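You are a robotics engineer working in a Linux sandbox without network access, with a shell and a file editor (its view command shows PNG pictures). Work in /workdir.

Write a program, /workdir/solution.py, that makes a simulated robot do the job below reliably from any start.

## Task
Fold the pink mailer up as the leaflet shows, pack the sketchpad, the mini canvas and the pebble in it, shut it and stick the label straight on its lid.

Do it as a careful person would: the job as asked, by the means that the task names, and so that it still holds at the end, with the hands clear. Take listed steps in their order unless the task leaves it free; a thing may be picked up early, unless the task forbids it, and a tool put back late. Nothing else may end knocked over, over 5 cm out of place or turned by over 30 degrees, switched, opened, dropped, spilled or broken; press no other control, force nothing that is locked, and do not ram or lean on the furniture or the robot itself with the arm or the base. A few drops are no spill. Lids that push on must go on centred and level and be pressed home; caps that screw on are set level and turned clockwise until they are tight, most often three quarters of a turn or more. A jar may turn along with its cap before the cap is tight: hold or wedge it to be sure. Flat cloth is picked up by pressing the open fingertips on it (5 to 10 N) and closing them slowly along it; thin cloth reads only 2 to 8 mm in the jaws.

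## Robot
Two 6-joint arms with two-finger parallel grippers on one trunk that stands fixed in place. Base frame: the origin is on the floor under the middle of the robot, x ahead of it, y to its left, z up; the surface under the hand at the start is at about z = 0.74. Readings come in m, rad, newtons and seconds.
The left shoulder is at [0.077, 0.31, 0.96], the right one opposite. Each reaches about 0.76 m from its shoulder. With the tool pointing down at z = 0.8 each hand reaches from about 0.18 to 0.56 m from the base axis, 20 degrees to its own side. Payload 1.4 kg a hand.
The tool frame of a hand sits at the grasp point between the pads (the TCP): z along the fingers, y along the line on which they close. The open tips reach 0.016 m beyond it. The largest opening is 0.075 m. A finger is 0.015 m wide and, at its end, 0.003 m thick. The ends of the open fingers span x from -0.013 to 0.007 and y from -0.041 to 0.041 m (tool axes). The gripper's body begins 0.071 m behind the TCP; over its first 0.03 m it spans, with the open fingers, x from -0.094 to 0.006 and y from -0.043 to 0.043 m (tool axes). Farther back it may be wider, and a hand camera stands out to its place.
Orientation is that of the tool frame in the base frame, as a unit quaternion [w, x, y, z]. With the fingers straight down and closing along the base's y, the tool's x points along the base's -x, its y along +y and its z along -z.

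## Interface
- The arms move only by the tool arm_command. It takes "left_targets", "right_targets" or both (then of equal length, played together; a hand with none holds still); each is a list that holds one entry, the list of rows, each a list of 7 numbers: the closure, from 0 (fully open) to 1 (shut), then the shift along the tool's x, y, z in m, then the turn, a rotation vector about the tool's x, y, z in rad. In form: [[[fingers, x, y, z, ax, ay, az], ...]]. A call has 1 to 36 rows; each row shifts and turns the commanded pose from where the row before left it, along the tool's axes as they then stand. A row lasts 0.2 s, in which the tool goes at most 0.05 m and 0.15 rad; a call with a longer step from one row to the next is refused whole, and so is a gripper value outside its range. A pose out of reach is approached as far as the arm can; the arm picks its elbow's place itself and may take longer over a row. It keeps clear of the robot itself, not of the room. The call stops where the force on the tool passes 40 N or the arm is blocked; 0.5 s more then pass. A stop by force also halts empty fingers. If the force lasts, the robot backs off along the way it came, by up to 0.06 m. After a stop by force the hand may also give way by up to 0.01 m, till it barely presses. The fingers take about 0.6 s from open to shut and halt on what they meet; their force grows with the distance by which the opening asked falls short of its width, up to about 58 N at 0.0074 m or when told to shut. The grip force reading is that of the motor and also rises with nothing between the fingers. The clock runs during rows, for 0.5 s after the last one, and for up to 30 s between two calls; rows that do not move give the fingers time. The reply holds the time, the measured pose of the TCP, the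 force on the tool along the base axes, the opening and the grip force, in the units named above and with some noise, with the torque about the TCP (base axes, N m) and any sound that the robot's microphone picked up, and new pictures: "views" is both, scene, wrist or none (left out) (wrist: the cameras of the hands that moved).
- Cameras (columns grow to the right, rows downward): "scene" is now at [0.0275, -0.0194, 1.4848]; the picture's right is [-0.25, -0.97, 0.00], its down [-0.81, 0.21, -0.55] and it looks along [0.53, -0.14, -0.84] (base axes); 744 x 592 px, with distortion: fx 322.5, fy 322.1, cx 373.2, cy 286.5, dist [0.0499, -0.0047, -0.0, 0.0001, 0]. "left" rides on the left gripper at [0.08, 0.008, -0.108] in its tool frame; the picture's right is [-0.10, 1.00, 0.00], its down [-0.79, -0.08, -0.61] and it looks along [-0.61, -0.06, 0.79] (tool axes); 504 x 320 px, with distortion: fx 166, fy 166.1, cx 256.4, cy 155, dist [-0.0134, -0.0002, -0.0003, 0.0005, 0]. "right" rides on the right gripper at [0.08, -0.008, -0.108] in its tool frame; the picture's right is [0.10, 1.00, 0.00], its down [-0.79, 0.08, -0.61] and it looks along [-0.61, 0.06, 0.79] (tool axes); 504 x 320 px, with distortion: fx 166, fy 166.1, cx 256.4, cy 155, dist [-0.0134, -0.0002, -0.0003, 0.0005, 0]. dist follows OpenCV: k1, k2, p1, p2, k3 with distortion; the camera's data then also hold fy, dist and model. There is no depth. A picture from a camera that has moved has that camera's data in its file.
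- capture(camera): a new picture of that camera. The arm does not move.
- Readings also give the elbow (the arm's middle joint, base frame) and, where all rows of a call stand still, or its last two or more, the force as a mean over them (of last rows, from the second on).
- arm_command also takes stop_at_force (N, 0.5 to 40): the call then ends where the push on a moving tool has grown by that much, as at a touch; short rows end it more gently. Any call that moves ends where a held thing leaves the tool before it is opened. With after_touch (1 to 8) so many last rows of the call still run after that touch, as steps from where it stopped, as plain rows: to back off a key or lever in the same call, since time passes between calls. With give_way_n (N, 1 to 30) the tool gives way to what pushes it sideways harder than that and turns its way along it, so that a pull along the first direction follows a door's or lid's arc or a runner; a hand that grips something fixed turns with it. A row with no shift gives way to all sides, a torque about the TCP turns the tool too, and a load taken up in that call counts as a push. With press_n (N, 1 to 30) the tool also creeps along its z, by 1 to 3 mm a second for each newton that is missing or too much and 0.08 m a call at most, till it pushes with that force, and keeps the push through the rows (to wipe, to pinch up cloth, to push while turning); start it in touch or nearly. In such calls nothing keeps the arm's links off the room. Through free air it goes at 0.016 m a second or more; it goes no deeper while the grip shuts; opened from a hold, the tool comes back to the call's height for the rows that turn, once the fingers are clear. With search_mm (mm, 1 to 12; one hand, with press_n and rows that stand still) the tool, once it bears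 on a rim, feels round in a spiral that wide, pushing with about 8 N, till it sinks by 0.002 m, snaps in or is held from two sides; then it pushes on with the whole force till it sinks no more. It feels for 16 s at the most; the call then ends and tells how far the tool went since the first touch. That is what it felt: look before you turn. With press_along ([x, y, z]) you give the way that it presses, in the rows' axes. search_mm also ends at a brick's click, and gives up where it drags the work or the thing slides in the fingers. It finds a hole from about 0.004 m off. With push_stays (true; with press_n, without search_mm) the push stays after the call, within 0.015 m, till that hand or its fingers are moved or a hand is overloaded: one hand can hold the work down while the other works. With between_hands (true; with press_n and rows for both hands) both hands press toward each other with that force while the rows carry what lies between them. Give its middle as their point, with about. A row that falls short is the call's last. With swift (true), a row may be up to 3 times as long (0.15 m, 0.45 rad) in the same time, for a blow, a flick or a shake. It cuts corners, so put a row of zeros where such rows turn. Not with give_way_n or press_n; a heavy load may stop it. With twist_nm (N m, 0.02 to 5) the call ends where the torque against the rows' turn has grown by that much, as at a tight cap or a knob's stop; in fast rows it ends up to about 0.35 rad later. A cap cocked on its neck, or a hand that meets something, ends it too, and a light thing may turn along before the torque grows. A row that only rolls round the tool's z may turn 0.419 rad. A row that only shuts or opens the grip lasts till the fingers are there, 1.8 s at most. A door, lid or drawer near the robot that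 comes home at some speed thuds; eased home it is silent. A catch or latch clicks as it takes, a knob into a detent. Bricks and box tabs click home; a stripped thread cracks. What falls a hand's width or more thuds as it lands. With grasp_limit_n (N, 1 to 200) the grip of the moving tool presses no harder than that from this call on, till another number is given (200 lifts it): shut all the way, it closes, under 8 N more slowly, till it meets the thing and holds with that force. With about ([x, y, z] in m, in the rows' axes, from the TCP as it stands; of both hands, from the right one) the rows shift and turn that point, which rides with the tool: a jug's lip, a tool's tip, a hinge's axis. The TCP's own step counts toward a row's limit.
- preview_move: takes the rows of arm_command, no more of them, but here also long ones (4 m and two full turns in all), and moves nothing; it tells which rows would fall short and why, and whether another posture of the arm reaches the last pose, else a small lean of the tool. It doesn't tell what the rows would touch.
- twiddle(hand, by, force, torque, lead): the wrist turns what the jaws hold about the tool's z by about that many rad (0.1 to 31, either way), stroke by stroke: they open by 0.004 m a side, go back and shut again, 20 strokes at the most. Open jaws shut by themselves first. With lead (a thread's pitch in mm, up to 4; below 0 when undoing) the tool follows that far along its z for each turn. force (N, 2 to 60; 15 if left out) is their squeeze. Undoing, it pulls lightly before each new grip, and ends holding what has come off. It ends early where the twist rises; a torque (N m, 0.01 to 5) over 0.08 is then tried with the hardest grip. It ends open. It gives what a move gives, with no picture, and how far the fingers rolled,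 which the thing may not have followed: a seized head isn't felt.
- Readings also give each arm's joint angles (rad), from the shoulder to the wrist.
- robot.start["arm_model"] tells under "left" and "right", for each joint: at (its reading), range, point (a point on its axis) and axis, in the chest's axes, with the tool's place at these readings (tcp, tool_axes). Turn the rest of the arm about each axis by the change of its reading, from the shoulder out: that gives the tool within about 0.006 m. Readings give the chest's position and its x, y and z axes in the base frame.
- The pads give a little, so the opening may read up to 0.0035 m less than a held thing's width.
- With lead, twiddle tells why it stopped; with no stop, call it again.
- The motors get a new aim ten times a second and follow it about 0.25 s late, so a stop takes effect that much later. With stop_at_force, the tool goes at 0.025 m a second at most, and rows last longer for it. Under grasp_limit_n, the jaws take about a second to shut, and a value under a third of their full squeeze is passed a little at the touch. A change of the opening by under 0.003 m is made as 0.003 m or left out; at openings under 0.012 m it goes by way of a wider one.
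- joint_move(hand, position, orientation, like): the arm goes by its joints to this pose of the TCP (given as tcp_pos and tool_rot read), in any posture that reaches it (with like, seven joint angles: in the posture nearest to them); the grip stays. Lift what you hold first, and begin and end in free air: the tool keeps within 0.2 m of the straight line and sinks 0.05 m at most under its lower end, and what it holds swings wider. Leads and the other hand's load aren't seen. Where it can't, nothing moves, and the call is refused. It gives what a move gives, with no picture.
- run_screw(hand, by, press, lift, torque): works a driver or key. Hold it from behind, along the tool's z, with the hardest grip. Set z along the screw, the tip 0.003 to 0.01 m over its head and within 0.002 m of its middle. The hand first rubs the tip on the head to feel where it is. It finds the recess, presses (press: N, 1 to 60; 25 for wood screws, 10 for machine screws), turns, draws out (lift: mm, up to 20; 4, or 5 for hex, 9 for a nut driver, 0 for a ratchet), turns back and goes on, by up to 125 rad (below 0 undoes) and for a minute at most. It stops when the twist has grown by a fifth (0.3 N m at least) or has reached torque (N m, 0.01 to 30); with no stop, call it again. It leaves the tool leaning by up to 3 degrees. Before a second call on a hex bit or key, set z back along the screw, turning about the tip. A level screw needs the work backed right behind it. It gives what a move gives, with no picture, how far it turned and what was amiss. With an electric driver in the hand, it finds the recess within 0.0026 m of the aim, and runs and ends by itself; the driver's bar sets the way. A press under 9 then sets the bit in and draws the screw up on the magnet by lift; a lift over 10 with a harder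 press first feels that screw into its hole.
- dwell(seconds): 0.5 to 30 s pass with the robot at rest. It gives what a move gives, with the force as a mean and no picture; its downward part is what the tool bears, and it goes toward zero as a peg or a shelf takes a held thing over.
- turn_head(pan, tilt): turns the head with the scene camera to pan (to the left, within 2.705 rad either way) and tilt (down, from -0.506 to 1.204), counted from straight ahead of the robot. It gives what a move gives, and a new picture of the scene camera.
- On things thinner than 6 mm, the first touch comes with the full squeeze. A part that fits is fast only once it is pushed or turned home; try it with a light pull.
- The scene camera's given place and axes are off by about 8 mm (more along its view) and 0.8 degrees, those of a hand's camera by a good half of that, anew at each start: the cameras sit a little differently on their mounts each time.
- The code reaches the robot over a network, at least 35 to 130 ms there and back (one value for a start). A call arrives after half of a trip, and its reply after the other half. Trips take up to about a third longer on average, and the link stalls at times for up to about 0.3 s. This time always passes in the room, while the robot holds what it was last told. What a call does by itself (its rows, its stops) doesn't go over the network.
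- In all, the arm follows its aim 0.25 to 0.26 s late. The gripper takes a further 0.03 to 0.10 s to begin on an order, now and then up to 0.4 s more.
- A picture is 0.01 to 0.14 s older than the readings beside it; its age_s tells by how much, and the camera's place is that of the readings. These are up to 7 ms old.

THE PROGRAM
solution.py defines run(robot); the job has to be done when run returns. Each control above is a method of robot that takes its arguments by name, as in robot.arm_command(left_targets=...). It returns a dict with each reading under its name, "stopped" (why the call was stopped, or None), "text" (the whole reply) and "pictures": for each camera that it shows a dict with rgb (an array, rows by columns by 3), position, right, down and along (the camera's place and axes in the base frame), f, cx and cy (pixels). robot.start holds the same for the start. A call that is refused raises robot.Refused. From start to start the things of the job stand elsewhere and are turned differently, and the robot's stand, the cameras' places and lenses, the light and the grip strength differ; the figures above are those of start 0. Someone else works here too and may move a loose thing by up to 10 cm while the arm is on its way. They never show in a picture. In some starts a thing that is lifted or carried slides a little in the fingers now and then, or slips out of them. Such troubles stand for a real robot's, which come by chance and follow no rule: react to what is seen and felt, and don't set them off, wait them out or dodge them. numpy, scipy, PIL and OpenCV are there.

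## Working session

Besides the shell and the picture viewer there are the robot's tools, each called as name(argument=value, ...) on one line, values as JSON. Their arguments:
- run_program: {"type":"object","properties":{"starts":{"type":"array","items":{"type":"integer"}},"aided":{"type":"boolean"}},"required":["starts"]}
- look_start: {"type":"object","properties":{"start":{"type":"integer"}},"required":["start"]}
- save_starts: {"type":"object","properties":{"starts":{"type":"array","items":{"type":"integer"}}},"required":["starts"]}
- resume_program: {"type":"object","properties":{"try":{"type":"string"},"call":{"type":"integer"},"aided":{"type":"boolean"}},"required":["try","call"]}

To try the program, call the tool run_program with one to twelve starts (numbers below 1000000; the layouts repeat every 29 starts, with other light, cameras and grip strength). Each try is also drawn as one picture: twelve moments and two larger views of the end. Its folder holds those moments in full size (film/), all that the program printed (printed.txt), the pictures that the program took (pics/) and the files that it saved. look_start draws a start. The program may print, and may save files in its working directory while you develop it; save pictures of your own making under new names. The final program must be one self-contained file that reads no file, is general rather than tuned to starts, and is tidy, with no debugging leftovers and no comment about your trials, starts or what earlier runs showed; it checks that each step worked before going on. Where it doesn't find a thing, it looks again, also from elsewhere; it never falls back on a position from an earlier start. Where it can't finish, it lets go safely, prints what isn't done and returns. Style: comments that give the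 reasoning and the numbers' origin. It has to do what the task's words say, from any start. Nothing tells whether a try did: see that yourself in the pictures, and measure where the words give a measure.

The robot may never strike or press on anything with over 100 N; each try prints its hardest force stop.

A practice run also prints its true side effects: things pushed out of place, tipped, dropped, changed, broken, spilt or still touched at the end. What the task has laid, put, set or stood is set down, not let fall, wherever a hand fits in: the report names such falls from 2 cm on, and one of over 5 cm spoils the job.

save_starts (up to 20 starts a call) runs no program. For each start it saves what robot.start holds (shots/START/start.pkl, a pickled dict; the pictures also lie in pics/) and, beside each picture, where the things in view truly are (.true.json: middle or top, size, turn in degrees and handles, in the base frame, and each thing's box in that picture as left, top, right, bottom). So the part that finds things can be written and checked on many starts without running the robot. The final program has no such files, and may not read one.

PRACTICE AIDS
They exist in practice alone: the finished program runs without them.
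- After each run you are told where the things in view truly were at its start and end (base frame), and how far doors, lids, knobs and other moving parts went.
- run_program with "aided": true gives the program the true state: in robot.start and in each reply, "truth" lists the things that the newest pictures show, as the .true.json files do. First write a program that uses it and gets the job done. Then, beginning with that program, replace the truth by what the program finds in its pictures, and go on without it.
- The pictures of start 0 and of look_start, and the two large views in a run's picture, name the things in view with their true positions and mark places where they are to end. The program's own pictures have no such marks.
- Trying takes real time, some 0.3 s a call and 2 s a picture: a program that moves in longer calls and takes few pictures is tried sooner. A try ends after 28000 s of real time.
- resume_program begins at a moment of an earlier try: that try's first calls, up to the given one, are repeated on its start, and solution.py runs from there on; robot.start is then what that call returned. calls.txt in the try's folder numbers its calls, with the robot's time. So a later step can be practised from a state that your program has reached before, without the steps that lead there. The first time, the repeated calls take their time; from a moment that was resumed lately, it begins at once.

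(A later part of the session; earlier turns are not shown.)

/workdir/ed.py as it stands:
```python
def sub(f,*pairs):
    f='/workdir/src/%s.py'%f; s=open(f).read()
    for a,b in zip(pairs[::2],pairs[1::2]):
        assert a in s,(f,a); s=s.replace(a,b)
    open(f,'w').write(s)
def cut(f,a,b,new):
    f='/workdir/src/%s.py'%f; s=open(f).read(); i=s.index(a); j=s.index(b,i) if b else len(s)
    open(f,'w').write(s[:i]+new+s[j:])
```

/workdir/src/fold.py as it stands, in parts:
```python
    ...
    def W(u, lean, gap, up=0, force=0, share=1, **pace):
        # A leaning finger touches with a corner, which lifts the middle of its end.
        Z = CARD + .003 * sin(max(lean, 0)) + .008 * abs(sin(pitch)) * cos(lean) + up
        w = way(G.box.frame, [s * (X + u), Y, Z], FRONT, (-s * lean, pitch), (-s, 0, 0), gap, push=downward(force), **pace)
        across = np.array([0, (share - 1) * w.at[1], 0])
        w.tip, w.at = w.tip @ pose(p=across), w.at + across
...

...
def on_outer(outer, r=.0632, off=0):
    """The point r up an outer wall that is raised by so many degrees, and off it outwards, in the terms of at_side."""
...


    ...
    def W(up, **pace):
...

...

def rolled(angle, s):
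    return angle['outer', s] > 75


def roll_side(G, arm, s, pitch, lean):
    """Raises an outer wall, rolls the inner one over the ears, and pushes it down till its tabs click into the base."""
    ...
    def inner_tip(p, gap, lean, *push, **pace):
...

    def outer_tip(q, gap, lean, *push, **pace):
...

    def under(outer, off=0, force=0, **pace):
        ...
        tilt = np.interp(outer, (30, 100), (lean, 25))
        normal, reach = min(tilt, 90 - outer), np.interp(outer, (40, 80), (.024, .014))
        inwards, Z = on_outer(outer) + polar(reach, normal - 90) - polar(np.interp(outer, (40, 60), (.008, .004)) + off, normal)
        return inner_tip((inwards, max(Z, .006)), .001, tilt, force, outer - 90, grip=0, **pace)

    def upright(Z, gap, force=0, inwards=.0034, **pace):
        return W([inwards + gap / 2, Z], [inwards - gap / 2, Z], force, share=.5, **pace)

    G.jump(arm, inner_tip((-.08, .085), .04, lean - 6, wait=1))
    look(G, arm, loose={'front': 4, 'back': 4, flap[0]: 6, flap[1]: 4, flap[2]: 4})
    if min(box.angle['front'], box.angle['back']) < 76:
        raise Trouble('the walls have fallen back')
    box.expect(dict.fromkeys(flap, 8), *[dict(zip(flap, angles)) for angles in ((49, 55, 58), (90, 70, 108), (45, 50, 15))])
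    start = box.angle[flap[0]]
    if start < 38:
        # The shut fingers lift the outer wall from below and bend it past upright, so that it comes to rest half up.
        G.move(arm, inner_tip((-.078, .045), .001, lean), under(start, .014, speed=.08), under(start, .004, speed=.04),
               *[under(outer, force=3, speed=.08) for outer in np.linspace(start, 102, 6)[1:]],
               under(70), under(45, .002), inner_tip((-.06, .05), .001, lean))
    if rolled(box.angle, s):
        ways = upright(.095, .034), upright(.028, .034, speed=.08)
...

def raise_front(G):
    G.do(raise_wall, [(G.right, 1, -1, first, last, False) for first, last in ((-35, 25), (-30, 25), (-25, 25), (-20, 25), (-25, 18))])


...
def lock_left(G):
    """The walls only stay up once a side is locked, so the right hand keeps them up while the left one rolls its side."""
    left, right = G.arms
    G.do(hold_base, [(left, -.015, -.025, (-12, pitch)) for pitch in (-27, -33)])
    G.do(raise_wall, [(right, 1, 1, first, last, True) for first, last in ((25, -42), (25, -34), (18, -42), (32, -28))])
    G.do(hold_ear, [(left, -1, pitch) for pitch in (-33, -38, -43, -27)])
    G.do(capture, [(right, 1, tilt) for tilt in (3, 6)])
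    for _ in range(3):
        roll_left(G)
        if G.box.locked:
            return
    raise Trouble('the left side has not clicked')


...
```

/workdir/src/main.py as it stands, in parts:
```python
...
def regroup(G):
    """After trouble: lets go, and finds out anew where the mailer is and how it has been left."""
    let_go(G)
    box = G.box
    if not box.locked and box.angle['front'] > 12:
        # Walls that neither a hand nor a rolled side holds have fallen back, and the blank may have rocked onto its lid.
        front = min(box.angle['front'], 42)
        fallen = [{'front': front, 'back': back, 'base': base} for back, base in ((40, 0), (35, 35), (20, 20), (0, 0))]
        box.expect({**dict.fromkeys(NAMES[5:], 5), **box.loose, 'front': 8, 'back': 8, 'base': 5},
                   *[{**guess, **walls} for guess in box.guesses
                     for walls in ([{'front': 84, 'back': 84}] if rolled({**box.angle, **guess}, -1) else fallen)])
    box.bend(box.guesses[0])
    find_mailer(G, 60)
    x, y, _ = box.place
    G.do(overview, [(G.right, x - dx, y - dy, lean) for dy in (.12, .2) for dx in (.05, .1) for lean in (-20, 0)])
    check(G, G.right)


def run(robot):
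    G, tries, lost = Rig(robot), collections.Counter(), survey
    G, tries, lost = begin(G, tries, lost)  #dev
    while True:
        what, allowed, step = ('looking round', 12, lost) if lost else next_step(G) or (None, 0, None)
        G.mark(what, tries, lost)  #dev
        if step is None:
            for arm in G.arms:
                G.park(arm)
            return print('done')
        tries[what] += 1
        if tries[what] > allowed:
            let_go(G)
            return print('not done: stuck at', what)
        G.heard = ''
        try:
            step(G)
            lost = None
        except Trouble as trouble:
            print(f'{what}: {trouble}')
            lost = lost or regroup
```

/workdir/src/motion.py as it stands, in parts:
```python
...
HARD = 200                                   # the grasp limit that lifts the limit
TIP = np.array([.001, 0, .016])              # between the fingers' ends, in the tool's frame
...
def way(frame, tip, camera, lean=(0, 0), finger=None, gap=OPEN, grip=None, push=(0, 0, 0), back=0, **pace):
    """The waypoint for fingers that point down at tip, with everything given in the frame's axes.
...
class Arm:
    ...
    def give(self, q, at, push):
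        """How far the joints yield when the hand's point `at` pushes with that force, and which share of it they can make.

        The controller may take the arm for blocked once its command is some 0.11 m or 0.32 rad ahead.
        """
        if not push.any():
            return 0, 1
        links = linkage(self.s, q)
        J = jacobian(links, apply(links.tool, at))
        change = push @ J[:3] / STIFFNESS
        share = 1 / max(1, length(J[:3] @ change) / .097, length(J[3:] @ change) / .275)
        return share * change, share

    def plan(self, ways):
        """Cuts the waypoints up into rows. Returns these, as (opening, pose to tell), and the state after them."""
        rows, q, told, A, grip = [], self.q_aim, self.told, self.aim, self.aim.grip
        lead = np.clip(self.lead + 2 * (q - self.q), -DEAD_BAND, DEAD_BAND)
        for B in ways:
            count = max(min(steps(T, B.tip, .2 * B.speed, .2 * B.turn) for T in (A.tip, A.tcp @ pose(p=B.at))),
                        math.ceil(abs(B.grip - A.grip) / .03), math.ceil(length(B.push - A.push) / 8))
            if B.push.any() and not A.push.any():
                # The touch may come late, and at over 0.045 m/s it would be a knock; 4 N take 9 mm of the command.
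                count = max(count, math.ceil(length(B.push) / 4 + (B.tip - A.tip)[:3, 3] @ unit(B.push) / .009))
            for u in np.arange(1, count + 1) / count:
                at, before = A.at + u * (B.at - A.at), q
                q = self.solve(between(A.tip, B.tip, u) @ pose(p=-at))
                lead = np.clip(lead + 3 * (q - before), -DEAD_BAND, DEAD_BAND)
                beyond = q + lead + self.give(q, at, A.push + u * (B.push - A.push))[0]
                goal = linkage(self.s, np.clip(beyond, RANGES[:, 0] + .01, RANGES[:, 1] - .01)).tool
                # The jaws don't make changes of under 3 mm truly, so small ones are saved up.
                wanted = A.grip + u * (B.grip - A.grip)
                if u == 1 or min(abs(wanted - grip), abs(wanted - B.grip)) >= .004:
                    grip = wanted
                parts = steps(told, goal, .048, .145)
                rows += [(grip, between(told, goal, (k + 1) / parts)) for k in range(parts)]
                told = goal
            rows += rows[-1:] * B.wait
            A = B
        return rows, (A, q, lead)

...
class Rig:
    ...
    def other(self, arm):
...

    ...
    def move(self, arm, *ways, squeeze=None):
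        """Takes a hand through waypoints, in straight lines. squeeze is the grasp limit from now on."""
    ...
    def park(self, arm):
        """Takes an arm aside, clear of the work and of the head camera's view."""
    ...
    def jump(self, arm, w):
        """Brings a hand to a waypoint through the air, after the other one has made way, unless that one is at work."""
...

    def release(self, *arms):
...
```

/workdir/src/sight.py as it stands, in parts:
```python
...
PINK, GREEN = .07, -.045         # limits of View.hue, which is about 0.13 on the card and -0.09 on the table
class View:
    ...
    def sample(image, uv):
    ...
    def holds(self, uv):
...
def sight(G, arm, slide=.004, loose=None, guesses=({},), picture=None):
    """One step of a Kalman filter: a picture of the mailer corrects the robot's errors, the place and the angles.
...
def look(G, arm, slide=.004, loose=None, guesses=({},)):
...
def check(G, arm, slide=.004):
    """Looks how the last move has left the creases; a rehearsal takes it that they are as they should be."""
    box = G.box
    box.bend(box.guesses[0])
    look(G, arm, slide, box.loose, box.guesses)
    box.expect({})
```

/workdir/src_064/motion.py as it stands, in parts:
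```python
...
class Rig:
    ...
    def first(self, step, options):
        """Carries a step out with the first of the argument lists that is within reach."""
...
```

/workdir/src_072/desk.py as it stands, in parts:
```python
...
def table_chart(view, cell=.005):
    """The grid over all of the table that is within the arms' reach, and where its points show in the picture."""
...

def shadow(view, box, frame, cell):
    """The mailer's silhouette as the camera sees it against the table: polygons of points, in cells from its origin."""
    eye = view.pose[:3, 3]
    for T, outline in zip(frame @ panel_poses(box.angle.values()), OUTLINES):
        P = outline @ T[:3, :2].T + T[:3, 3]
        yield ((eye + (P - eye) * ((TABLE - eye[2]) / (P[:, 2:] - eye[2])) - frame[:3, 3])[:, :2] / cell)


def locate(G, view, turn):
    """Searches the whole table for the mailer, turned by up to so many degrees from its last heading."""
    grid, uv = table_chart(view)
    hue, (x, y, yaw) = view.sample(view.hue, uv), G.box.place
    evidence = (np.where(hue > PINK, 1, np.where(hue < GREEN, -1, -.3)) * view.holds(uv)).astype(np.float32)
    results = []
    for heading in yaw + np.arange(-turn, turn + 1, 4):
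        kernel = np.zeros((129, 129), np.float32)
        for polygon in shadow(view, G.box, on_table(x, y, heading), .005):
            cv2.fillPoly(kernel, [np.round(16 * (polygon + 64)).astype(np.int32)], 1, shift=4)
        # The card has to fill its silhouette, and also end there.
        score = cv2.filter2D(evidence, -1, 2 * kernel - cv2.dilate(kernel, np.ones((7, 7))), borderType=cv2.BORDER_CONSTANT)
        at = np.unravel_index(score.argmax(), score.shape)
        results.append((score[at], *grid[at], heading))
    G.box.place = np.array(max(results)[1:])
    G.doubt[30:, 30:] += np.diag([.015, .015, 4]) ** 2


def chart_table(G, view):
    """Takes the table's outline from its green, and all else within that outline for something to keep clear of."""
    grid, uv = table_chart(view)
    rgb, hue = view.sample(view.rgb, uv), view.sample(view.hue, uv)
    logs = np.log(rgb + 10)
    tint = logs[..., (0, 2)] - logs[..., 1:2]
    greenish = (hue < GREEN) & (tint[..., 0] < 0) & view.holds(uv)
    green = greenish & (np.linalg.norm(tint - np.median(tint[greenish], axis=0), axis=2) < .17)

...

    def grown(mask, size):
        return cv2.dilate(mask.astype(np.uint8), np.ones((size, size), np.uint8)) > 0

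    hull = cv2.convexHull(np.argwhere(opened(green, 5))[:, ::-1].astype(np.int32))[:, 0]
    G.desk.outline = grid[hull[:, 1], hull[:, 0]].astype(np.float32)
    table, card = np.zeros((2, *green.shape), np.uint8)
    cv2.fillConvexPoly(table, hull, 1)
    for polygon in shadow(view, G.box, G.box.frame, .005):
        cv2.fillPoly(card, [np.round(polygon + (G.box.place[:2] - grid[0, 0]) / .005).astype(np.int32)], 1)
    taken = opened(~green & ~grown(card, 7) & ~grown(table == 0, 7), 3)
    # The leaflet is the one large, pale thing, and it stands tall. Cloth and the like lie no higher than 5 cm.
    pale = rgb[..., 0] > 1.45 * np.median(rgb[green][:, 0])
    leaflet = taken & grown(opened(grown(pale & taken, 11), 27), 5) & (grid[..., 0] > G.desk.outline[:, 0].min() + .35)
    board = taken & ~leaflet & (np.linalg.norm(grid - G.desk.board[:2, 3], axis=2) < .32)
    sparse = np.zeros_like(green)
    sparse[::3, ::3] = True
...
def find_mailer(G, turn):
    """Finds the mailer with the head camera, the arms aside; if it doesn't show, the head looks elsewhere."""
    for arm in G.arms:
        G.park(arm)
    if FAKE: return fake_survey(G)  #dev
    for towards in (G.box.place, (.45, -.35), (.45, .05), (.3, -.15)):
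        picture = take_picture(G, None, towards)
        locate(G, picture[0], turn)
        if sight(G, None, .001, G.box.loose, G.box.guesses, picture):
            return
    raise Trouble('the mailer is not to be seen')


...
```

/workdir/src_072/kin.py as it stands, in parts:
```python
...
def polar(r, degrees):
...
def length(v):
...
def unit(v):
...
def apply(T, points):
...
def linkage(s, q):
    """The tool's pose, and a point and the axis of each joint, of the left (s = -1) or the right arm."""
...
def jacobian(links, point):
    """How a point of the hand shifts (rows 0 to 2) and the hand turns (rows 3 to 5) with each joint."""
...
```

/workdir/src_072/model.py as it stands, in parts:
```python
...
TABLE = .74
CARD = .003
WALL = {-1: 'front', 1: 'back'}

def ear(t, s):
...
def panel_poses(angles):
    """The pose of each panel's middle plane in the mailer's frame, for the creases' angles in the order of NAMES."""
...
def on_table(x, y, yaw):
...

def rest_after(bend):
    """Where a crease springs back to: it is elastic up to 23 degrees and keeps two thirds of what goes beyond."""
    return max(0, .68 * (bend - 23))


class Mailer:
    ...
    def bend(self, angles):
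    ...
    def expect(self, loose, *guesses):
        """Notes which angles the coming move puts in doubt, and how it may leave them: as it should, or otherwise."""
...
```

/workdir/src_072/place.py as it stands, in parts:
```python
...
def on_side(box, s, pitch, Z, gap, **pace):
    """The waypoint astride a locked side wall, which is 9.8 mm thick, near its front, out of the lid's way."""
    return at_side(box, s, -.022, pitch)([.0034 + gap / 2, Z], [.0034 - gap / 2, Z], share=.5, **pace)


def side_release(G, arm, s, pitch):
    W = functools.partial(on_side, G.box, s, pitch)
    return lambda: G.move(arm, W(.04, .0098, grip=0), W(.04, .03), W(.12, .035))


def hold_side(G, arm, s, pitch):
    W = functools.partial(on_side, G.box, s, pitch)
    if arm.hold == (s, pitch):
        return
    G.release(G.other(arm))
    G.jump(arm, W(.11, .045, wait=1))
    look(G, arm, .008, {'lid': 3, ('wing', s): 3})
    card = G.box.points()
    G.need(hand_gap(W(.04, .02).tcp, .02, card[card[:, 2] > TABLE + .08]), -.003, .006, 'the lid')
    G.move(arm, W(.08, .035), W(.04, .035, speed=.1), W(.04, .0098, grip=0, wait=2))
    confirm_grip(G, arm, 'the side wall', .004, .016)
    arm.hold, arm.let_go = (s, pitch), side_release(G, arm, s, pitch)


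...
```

View /workdir/m1.png

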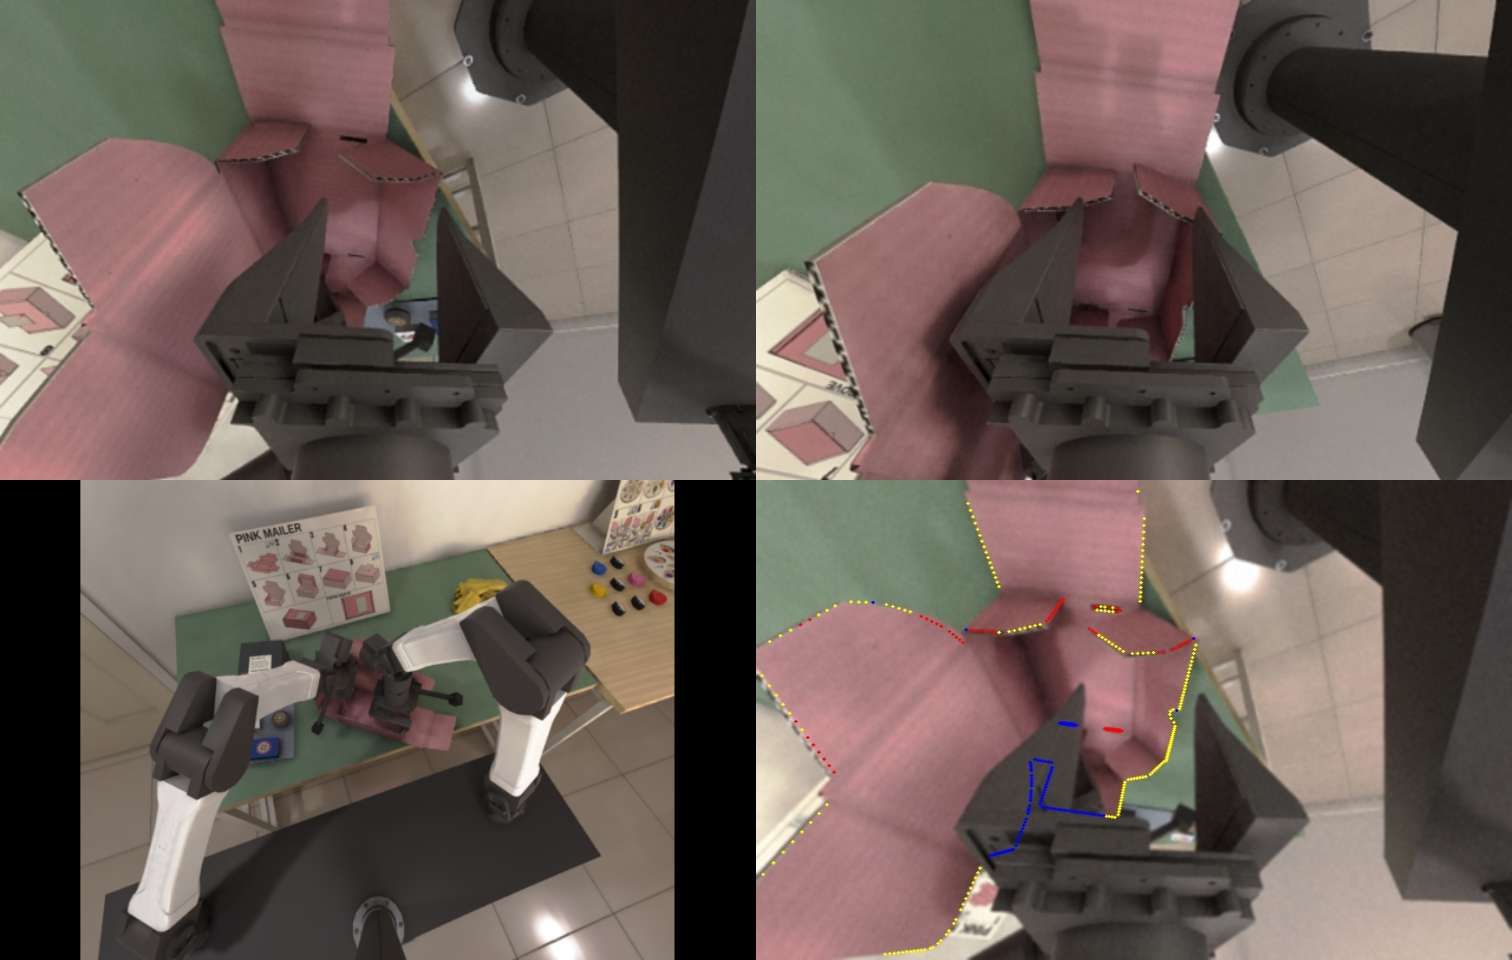

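```bash
cd /workdir && python3 - <<'E'
from ed import *
sub('motion',
"""        links = linkage(self.s, q)
        J = jacobian(links, apply(links.tool, at))
        change""","""        links = linkage(self.s, q + self.offsets)
        J = jacobian(links, apply(links.tool, at))
        change""",
"""            if B.push.any() and not A.push.any():
                # The touch may come late, and at over 0.045 m/s it would be a knock; 4 N take 9 mm of the command.
                count = max(count, math.ceil(length(B.push) / 4 + (B.tip - A.tip)[:3, 3] @ unit(B.push) / .009))
            for u in np.arange(1, count + 1) / count:
""","""            # The touch may come late, and at over 0.045 m/s it would be a knock. So a push sets in slowly.
            touch = B.push.any() and not A.push.any()
            if touch:
                count = max(count, math.ceil(1 + length(B.push) / 4 + (B.tip - A.tip)[:3, 3] @ unit(B.push) / .009))
            for u in np.arange(1, count + 1) / count:
""",
"A.push + u * (B.push - A.push))[0]","A.push + u ** (1 + .7 * touch) * (B.push - A.push))[0]")
cut('fold',"    box.expect(dict.fromkeys(flap, 8), *[dict(zip(flap, angles))","def raise_front(",'''    box.expect(dict.fromkeys(flap, 8), *[dict(zip(flap, angles)) for angles in ((49, 55, 58), (49, 56, 34), (90, 73, 106), (45, 50, 15))])
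    start = box.angle[flap[0]]
    if start < 38:
        # The shut fingers lift the outer wall from below and bend it past upright, so that it comes to rest half up.
        G.move(arm, inner_tip((-.078, .045), .001, lean), under(start, .014, speed=.08), under(start, .004, speed=.04),
               *[under(outer, force=3, speed=.08) for outer in np.linspace(start, 102, 6)[1:]],
               under(70), under(45, .002), inner_tip((-.06, .05), .001, lean))
    if rolled(box.angle, s):
        G.move(arm, across(.095, .034, lean=10), across(.05, .034), across(.018, .034, speed=.08, wait=1))
    else:
        # One finger pushes the outer wall up and the other one the inner wall over; the hand turns upright and goes down.
        G.move(arm, inner_tip((-.043, .075), .044, lean - 2, wait=1), *[
            outer_tip(on_outer(outer, r, off), gap, tilt, *push, speed=.08) for outer, r, off, gap, tilt, *push in (
                (50, .056, .006, .044, lean - 2, 2, 20), (70, .052, .002, .044, 38, 4, 10), (90, .05, .0015, .038, 35, 5, 20),
                (90, .044, .002, .036, 14, 4, 60), (90, .03, .002, .036, 0, 5, 90))],
               outer_tip((-.002, .018), .034, 0, 5, speed=.06, wait=2))
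    # The tabs rub over the base on their way to the slots. They only get there if the jaws shut low down and don't push.
    Z = level()
    G.move(arm, outer_tip((-.002, Z), .034, 0), across(Z - .002, SIDE_WALL, grip=0, wait=3), squeeze=HARD)
    G.say('shut', arm)  #dev
    upright = G.rehearsing or arm.opening < .0115 or FAKE
    for squeeze in (10, 6):
        if upright and 'click' not in G.heard:
            # Jaws that are eased slide down, and their friction takes the inner wall along.
            Z = level()
            G.move(arm, across(Z, SIDE_WALL, grip=0), across(Z - .005, SIDE_WALL, 20, grip=0, wait=2), squeeze=squeeze)
    Z = level()
    G.move(arm, across(Z, SIDE_WALL, grip=0), across(Z, .022, wait=1))
    hear_click()
    G.move(arm, across(.045, .022), across(.083, .022, lean=10), squeeze=HARD)
    if upright:
        # The tabs catch with the wall's top still 7 degrees short of level, and 20 N on it take them the rest of the way.
        G.move(arm, across(.082, .003, 0, 10, .0065, wait=1), across(.069, .003, 0, 10, .0065, speed=.04),
               across(.067, .003, 20, 10, .0065, wait=2), across(.07, .003, 0, 10, .0065), across(.09, .003, 0, 10, .0065))
        G.heard += 'click' * (G.rehearsing or FAKE)
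        hear_click()
    G.move(arm, outer_tip((-.025, .115), .04, 10, share=.5, wait=1))
    sight(G, arm, .006, box.loose, box.guesses)


''')
sub('fold',"""    def upright(Z, gap, force=0, inwards=.0034, **pace):
        return W([inwards + gap / 2, Z], [inwards - gap / 2, Z], force, share=.5, **pace)
""","""    def across(Z, gap, force=0, lean=0, inwards=.0034, **pace):
        return outer_tip((inwards, Z) - polar(gap / 2, lean), gap, lean, force, share=.5, **pace)

    def level():
        return .016 if G.rehearsing else apply(arm.tcp, TIP)[2] - TABLE

    def hear_click():
        if 'click' in G.heard and s not in box.locked:
            box.locked = (*box.locked, s)
            box.bend({**dict.fromkeys((*flap, ear(-1, s), ear(1, s)), 90), 'front': 88, 'back': 88})
            box.expect({'front': 3, 'back': 3})
            G.release(G.other(arm))
            G.park(G.other(arm))
""",
"look(G, arm, loose={'front': 4, 'back': 4, flap[0]: 6, flap[1]: 4, flap[2]: 4})","look(G, arm, .004, {'front': 4, 'back': 4, flap[0]: 6, flap[1]: 4, flap[2]: 6}, box.guesses)",
"    G.jump(arm, inner_tip((-.08, .085), .04, lean - 6, wait=1))\n","    G.heard = ''\n    G.jump(arm, inner_tip((-.08, .085), .04, lean - 6, wait=1))\n",
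"""def rolled(angle, s):
    return angle['outer', s] > 75


""","")
sub('model',"CARD = .003\n","CARD, SIDE_WALL = .003, .0098                # the latter is the outer wall, the ears and the inner wall\n",
"def rest_after(bend):","""def rolled(angle, s):
    return angle['outer', s] > 75


def rest_after(bend):""")
sub('place',"""        if G.box.locked:
            step, grips = carry, [(G.arms[s > 0], s, pitch) for pitch in (-30, -22, -38, -44) for s in G.box.locked]
""","""        sides = [s for s in WALL if rolled(G.box.angle, s)]
        if sides:
            step, grips = carry, [(G.arms[s > 0], s, pitch) for pitch in (-30, -22, -38, -44) for s in sides]
""","W(.04, .0098, grip=0), W(.04, .03)","W(.04, SIDE_WALL, grip=0), W(.04, .03)","W(.04, .0098, grip=0, wait=2)","W(.04, SIDE_WALL, grip=0, wait=2)",
"a locked side wall, which is 9.8 mm thick, near its front","a rolled side wall, near its front")
sub('main',"    G.heard = ''\n        try:","    try:") if False else None
sub('main',"        G.heard = ''\n","")
sub('desk',"""        locate(G, picture[0], turn)
        if sight(G, None, .001, G.box.loose, G.box.guesses, picture):
            return
""","""        if sight(G, None, .001, G.box.loose, locate(G, picture[0], turn), picture):
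            return
""")
cut('desk','def locate(','def chart_table(','''def locate(G, view, turn):
    """Searches the whole table for the mailer, in each of the shapes that it may have and turned by up to so many degrees.

    Returns the guesses at its shape, the likeliest first.
    """
    grid, uv = table_chart(view)
    box, hue, results = G.box, view.sample(view.hue, uv), []
    evidence = (np.where(hue > PINK, 1, np.where(hue < GREEN, -1, -.3)) * view.holds(uv)).astype(np.float32)
    for (k, guess), heading in itertools.product(enumerate(box.guesses), box.place[2] + np.arange(-turn, turn + 1, 4)):
        kernel = np.zeros((129, 129), np.float32)
        for polygon in shadow(view, {**box.angle, **guess}, on_table(*box.place[:2], heading), .005):
            cv2.fillPoly(kernel, [np.round(16 * (polygon + 64)).astype(np.int32)], 1, shift=4)
        # The card has to fill its silhouette, and also end there. A smaller shape loses by the pink that it leaves out.
        score = cv2.filter2D(evidence, -1, 2 * kernel - cv2.dilate(kernel, np.ones((7, 7))), borderType=cv2.BORDER_CONSTANT)
        at = np.unravel_index(score.argmax(), score.shape)
        results.append((score[at], *grid[at], heading, k))
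    results.sort(reverse=True)
    box.place = np.array(results[0][1:4])
    G.doubt[30:, 30:] += np.diag([.015, .015, 4]) ** 2
    return [box.guesses[k] for k in dict.fromkeys(result[4] for result in results)]


''')
sub('desk',"def shadow(view, box, frame, cell):","def shadow(view, angle, frame, cell):","panel_poses(box.angle.values())","panel_poses(angle.values())","shadow(view, G.box, G.box.frame, .005)","shadow(view, G.box.angle, G.box.frame, .005)",
"if sight(G, None, .001, G.box.loose, locate(G, picture[0], turn), picture):","if sight(G, None, .001, G.box.loose, locate(G, picture[0], turn)[:6], picture):")
sub('main',"""    box.bend(box.guesses[0])
    find_mailer(G, 60)
""","""    box.bend(box.guesses[0])
    find_mailer(G, 40)
    box.expect(box.loose)
""","""        front = min(box.angle['front'], 42)
        fallen = [{'front': front, 'back': back, 'base': base} for back, base in ((40, 0), (35, 35), (20, 20), (0, 0))]
""","""        front = min(box.angle['front'], 46)
        fallen = [{'front': front, 'back': back, 'base': base} for back, base in ((42, 0), (42, 42), (20, 20), (0, 0))]
""")
E
grep -n "def expect" -A4 src/model.py; grep -n "def check" -A8 src/sight.py; grep -n "box.expect\|guesses" src/*.py | grep -v "^src/sight" | cut -c1-170
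```

```text
128:    def expect(self, loose, *guesses):
129-        """Notes which angles the coming move puts in doubt, and how it may leave them: as it should, or otherwise."""
130-        self.loose, self.guesses = loose, [*guesses, {name: self.angle[name] for name in loose}]
131-
132-    def points(self, frame=None):
330:def check(G, arm, slide=.004):
331-    """Looks how the last move has left the creases; a rehearsal takes it that they are as they should be."""
332-    box = G.box
333-    box.bend(box.guesses[0])
334-    look(G, arm, slide, box.loose, box.guesses)
335-    box.expect({})
src/desk.py:140:    Returns the guesses at its shape, the likeliest first.
src/desk.py:145:    for (k, guess), heading in itertools.product(enumerate(box.guesses), box.place[2] + np.arange(-turn, turn + 1, 4)):
src/desk.py:156:    return [box.guesses[k] for k in dict.fromkeys(result[4] for result in results)]
src/fold.py:50:    G.box.expect({('inner', s): 6}, {('inner', s): 18})
src/fold.py:71:    G.box.expect({name: 8}, {name: 88}, {name: 70}, {name: 45}, {name: 25})
src/fold.py:148:    G.box.expect({('outer', s): 7, ('inner', s): 4}, {('outer', s): 43}, {('outer', s): 22})
src/fold.py:170:    G.box.expect({('outer', s): 8, ('top', s): 6, ('inner', s): 6}, {('outer', s): 20, ('top', s): 48, ('inner', s): 16},
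src/fold.py:214:        box.expect(loose, {name: rest})
src/fold.py:246:    look(G, arm, loose={'front': 3, 'back': 4, ear(1, s): 5, ('outer', s): 5, 'lid': 3}, guesses=[{}, {('outer', s): 5}])
src/fold.py:321:            box.expect({'front': 3, 'back': 3})
src/fold.py:327:    look(G, arm, .004, {'front': 4, 'back': 4, flap[0]: 6, flap[1]: 4, flap[2]: 6}, box.guesses)
src/fold.py:330:    box.expect(dict.fromkeys(flap, 8), *[dict(zip(flap, angles)) for angles in ((49, 55, 58), (49, 56, 34), (90, 73, 106), (45, 50, 15))])
src/fold.py:367:    sight(G, arm, .006, box.loose, box.guesses)
src/main.py:69:        box.expect({**dict.fromkeys(NAMES[5:], 5), **box.loose, 'front': 8, 'back': 8, 'base': 5},
src/main.py:70:                   *[{**guess, **walls} for guess in box.guesses
src/main.py:72:    box.bend(box.guesses[0])
src/main.py:74:    box.expect(box.loose)
src/model.py:119:        self.loose, self.guesses = {}, [{}]
src/model.py:128:    def expect(self, loose, *guesses):
src/model.py:130:        self.loose, self.guesses = loose, [*guesses, {name: self.angle[name] for name in loose}]
src/shut.py:44:    box.expect({'lid': 4, 'tuck': 6}, {'tuck': rest})
src/shut.py:50:    box.expect({})
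src/shut.py:79:    box.expect({'lid': 4, name: 7}, {name: 90}, {name: 62}, {name: 30})
src/shut.py:113:    box.expect({'lid': 5, 'tuck': 8}, {'lid': 90, **dict.fromkeys(flaps, 90)}, *[{'lid': a, 'tuck': 68} for a in (70, 45, 20, lid)])
```

```bash
cd /workdir; ls; wc -l src/*.py
```

```text
__pycache__
an1.py
an2.py
an3.py
an4.py
an5.py
an6.py
an7.py
an8.py
an9.py
avg.npy
cams.pkl
chart.png
coll.pkl
d.sh
dry
dry.py
dryall.sh
e.py
ed.py
errs.pkl
exp.py
exp_030.py
exp_051.py
f10.py
f11.py
f2.py
f3.py
f4.py
f5.py
f6.py
f7.py
f8.py
f9.py
feas.py
fits.pkl
gen_prev.py
lab.py
last.py
lg.sh
log.txt
m1.png
m2.png
marks.pkl
mk.py
montage.py
pics
prev.pkl
prev_data.py
rec.pkl
runs
shots
solution.py
src
src_050
src_064
src_067
src_068
src_072
start0
t1.py
t10.py
t11.py
t12.py
t13.py
t2.py
t3.py
t4.py
t5.py
t6.py
t7.py
t8.py
t9.py
topview.py
trace.pkl
vis.py
   238 src/desk.py
   118 src/dev.py
   398 src/fold.py
   166 src/kin.py
   145 src/label.py
    99 src/main.py
   133 src/model.py
   448 src/motion.py
   156 src/pack.py
   192 src/place.py
   136 src/shut.py
   335 src/sight.py
  2564 total
```

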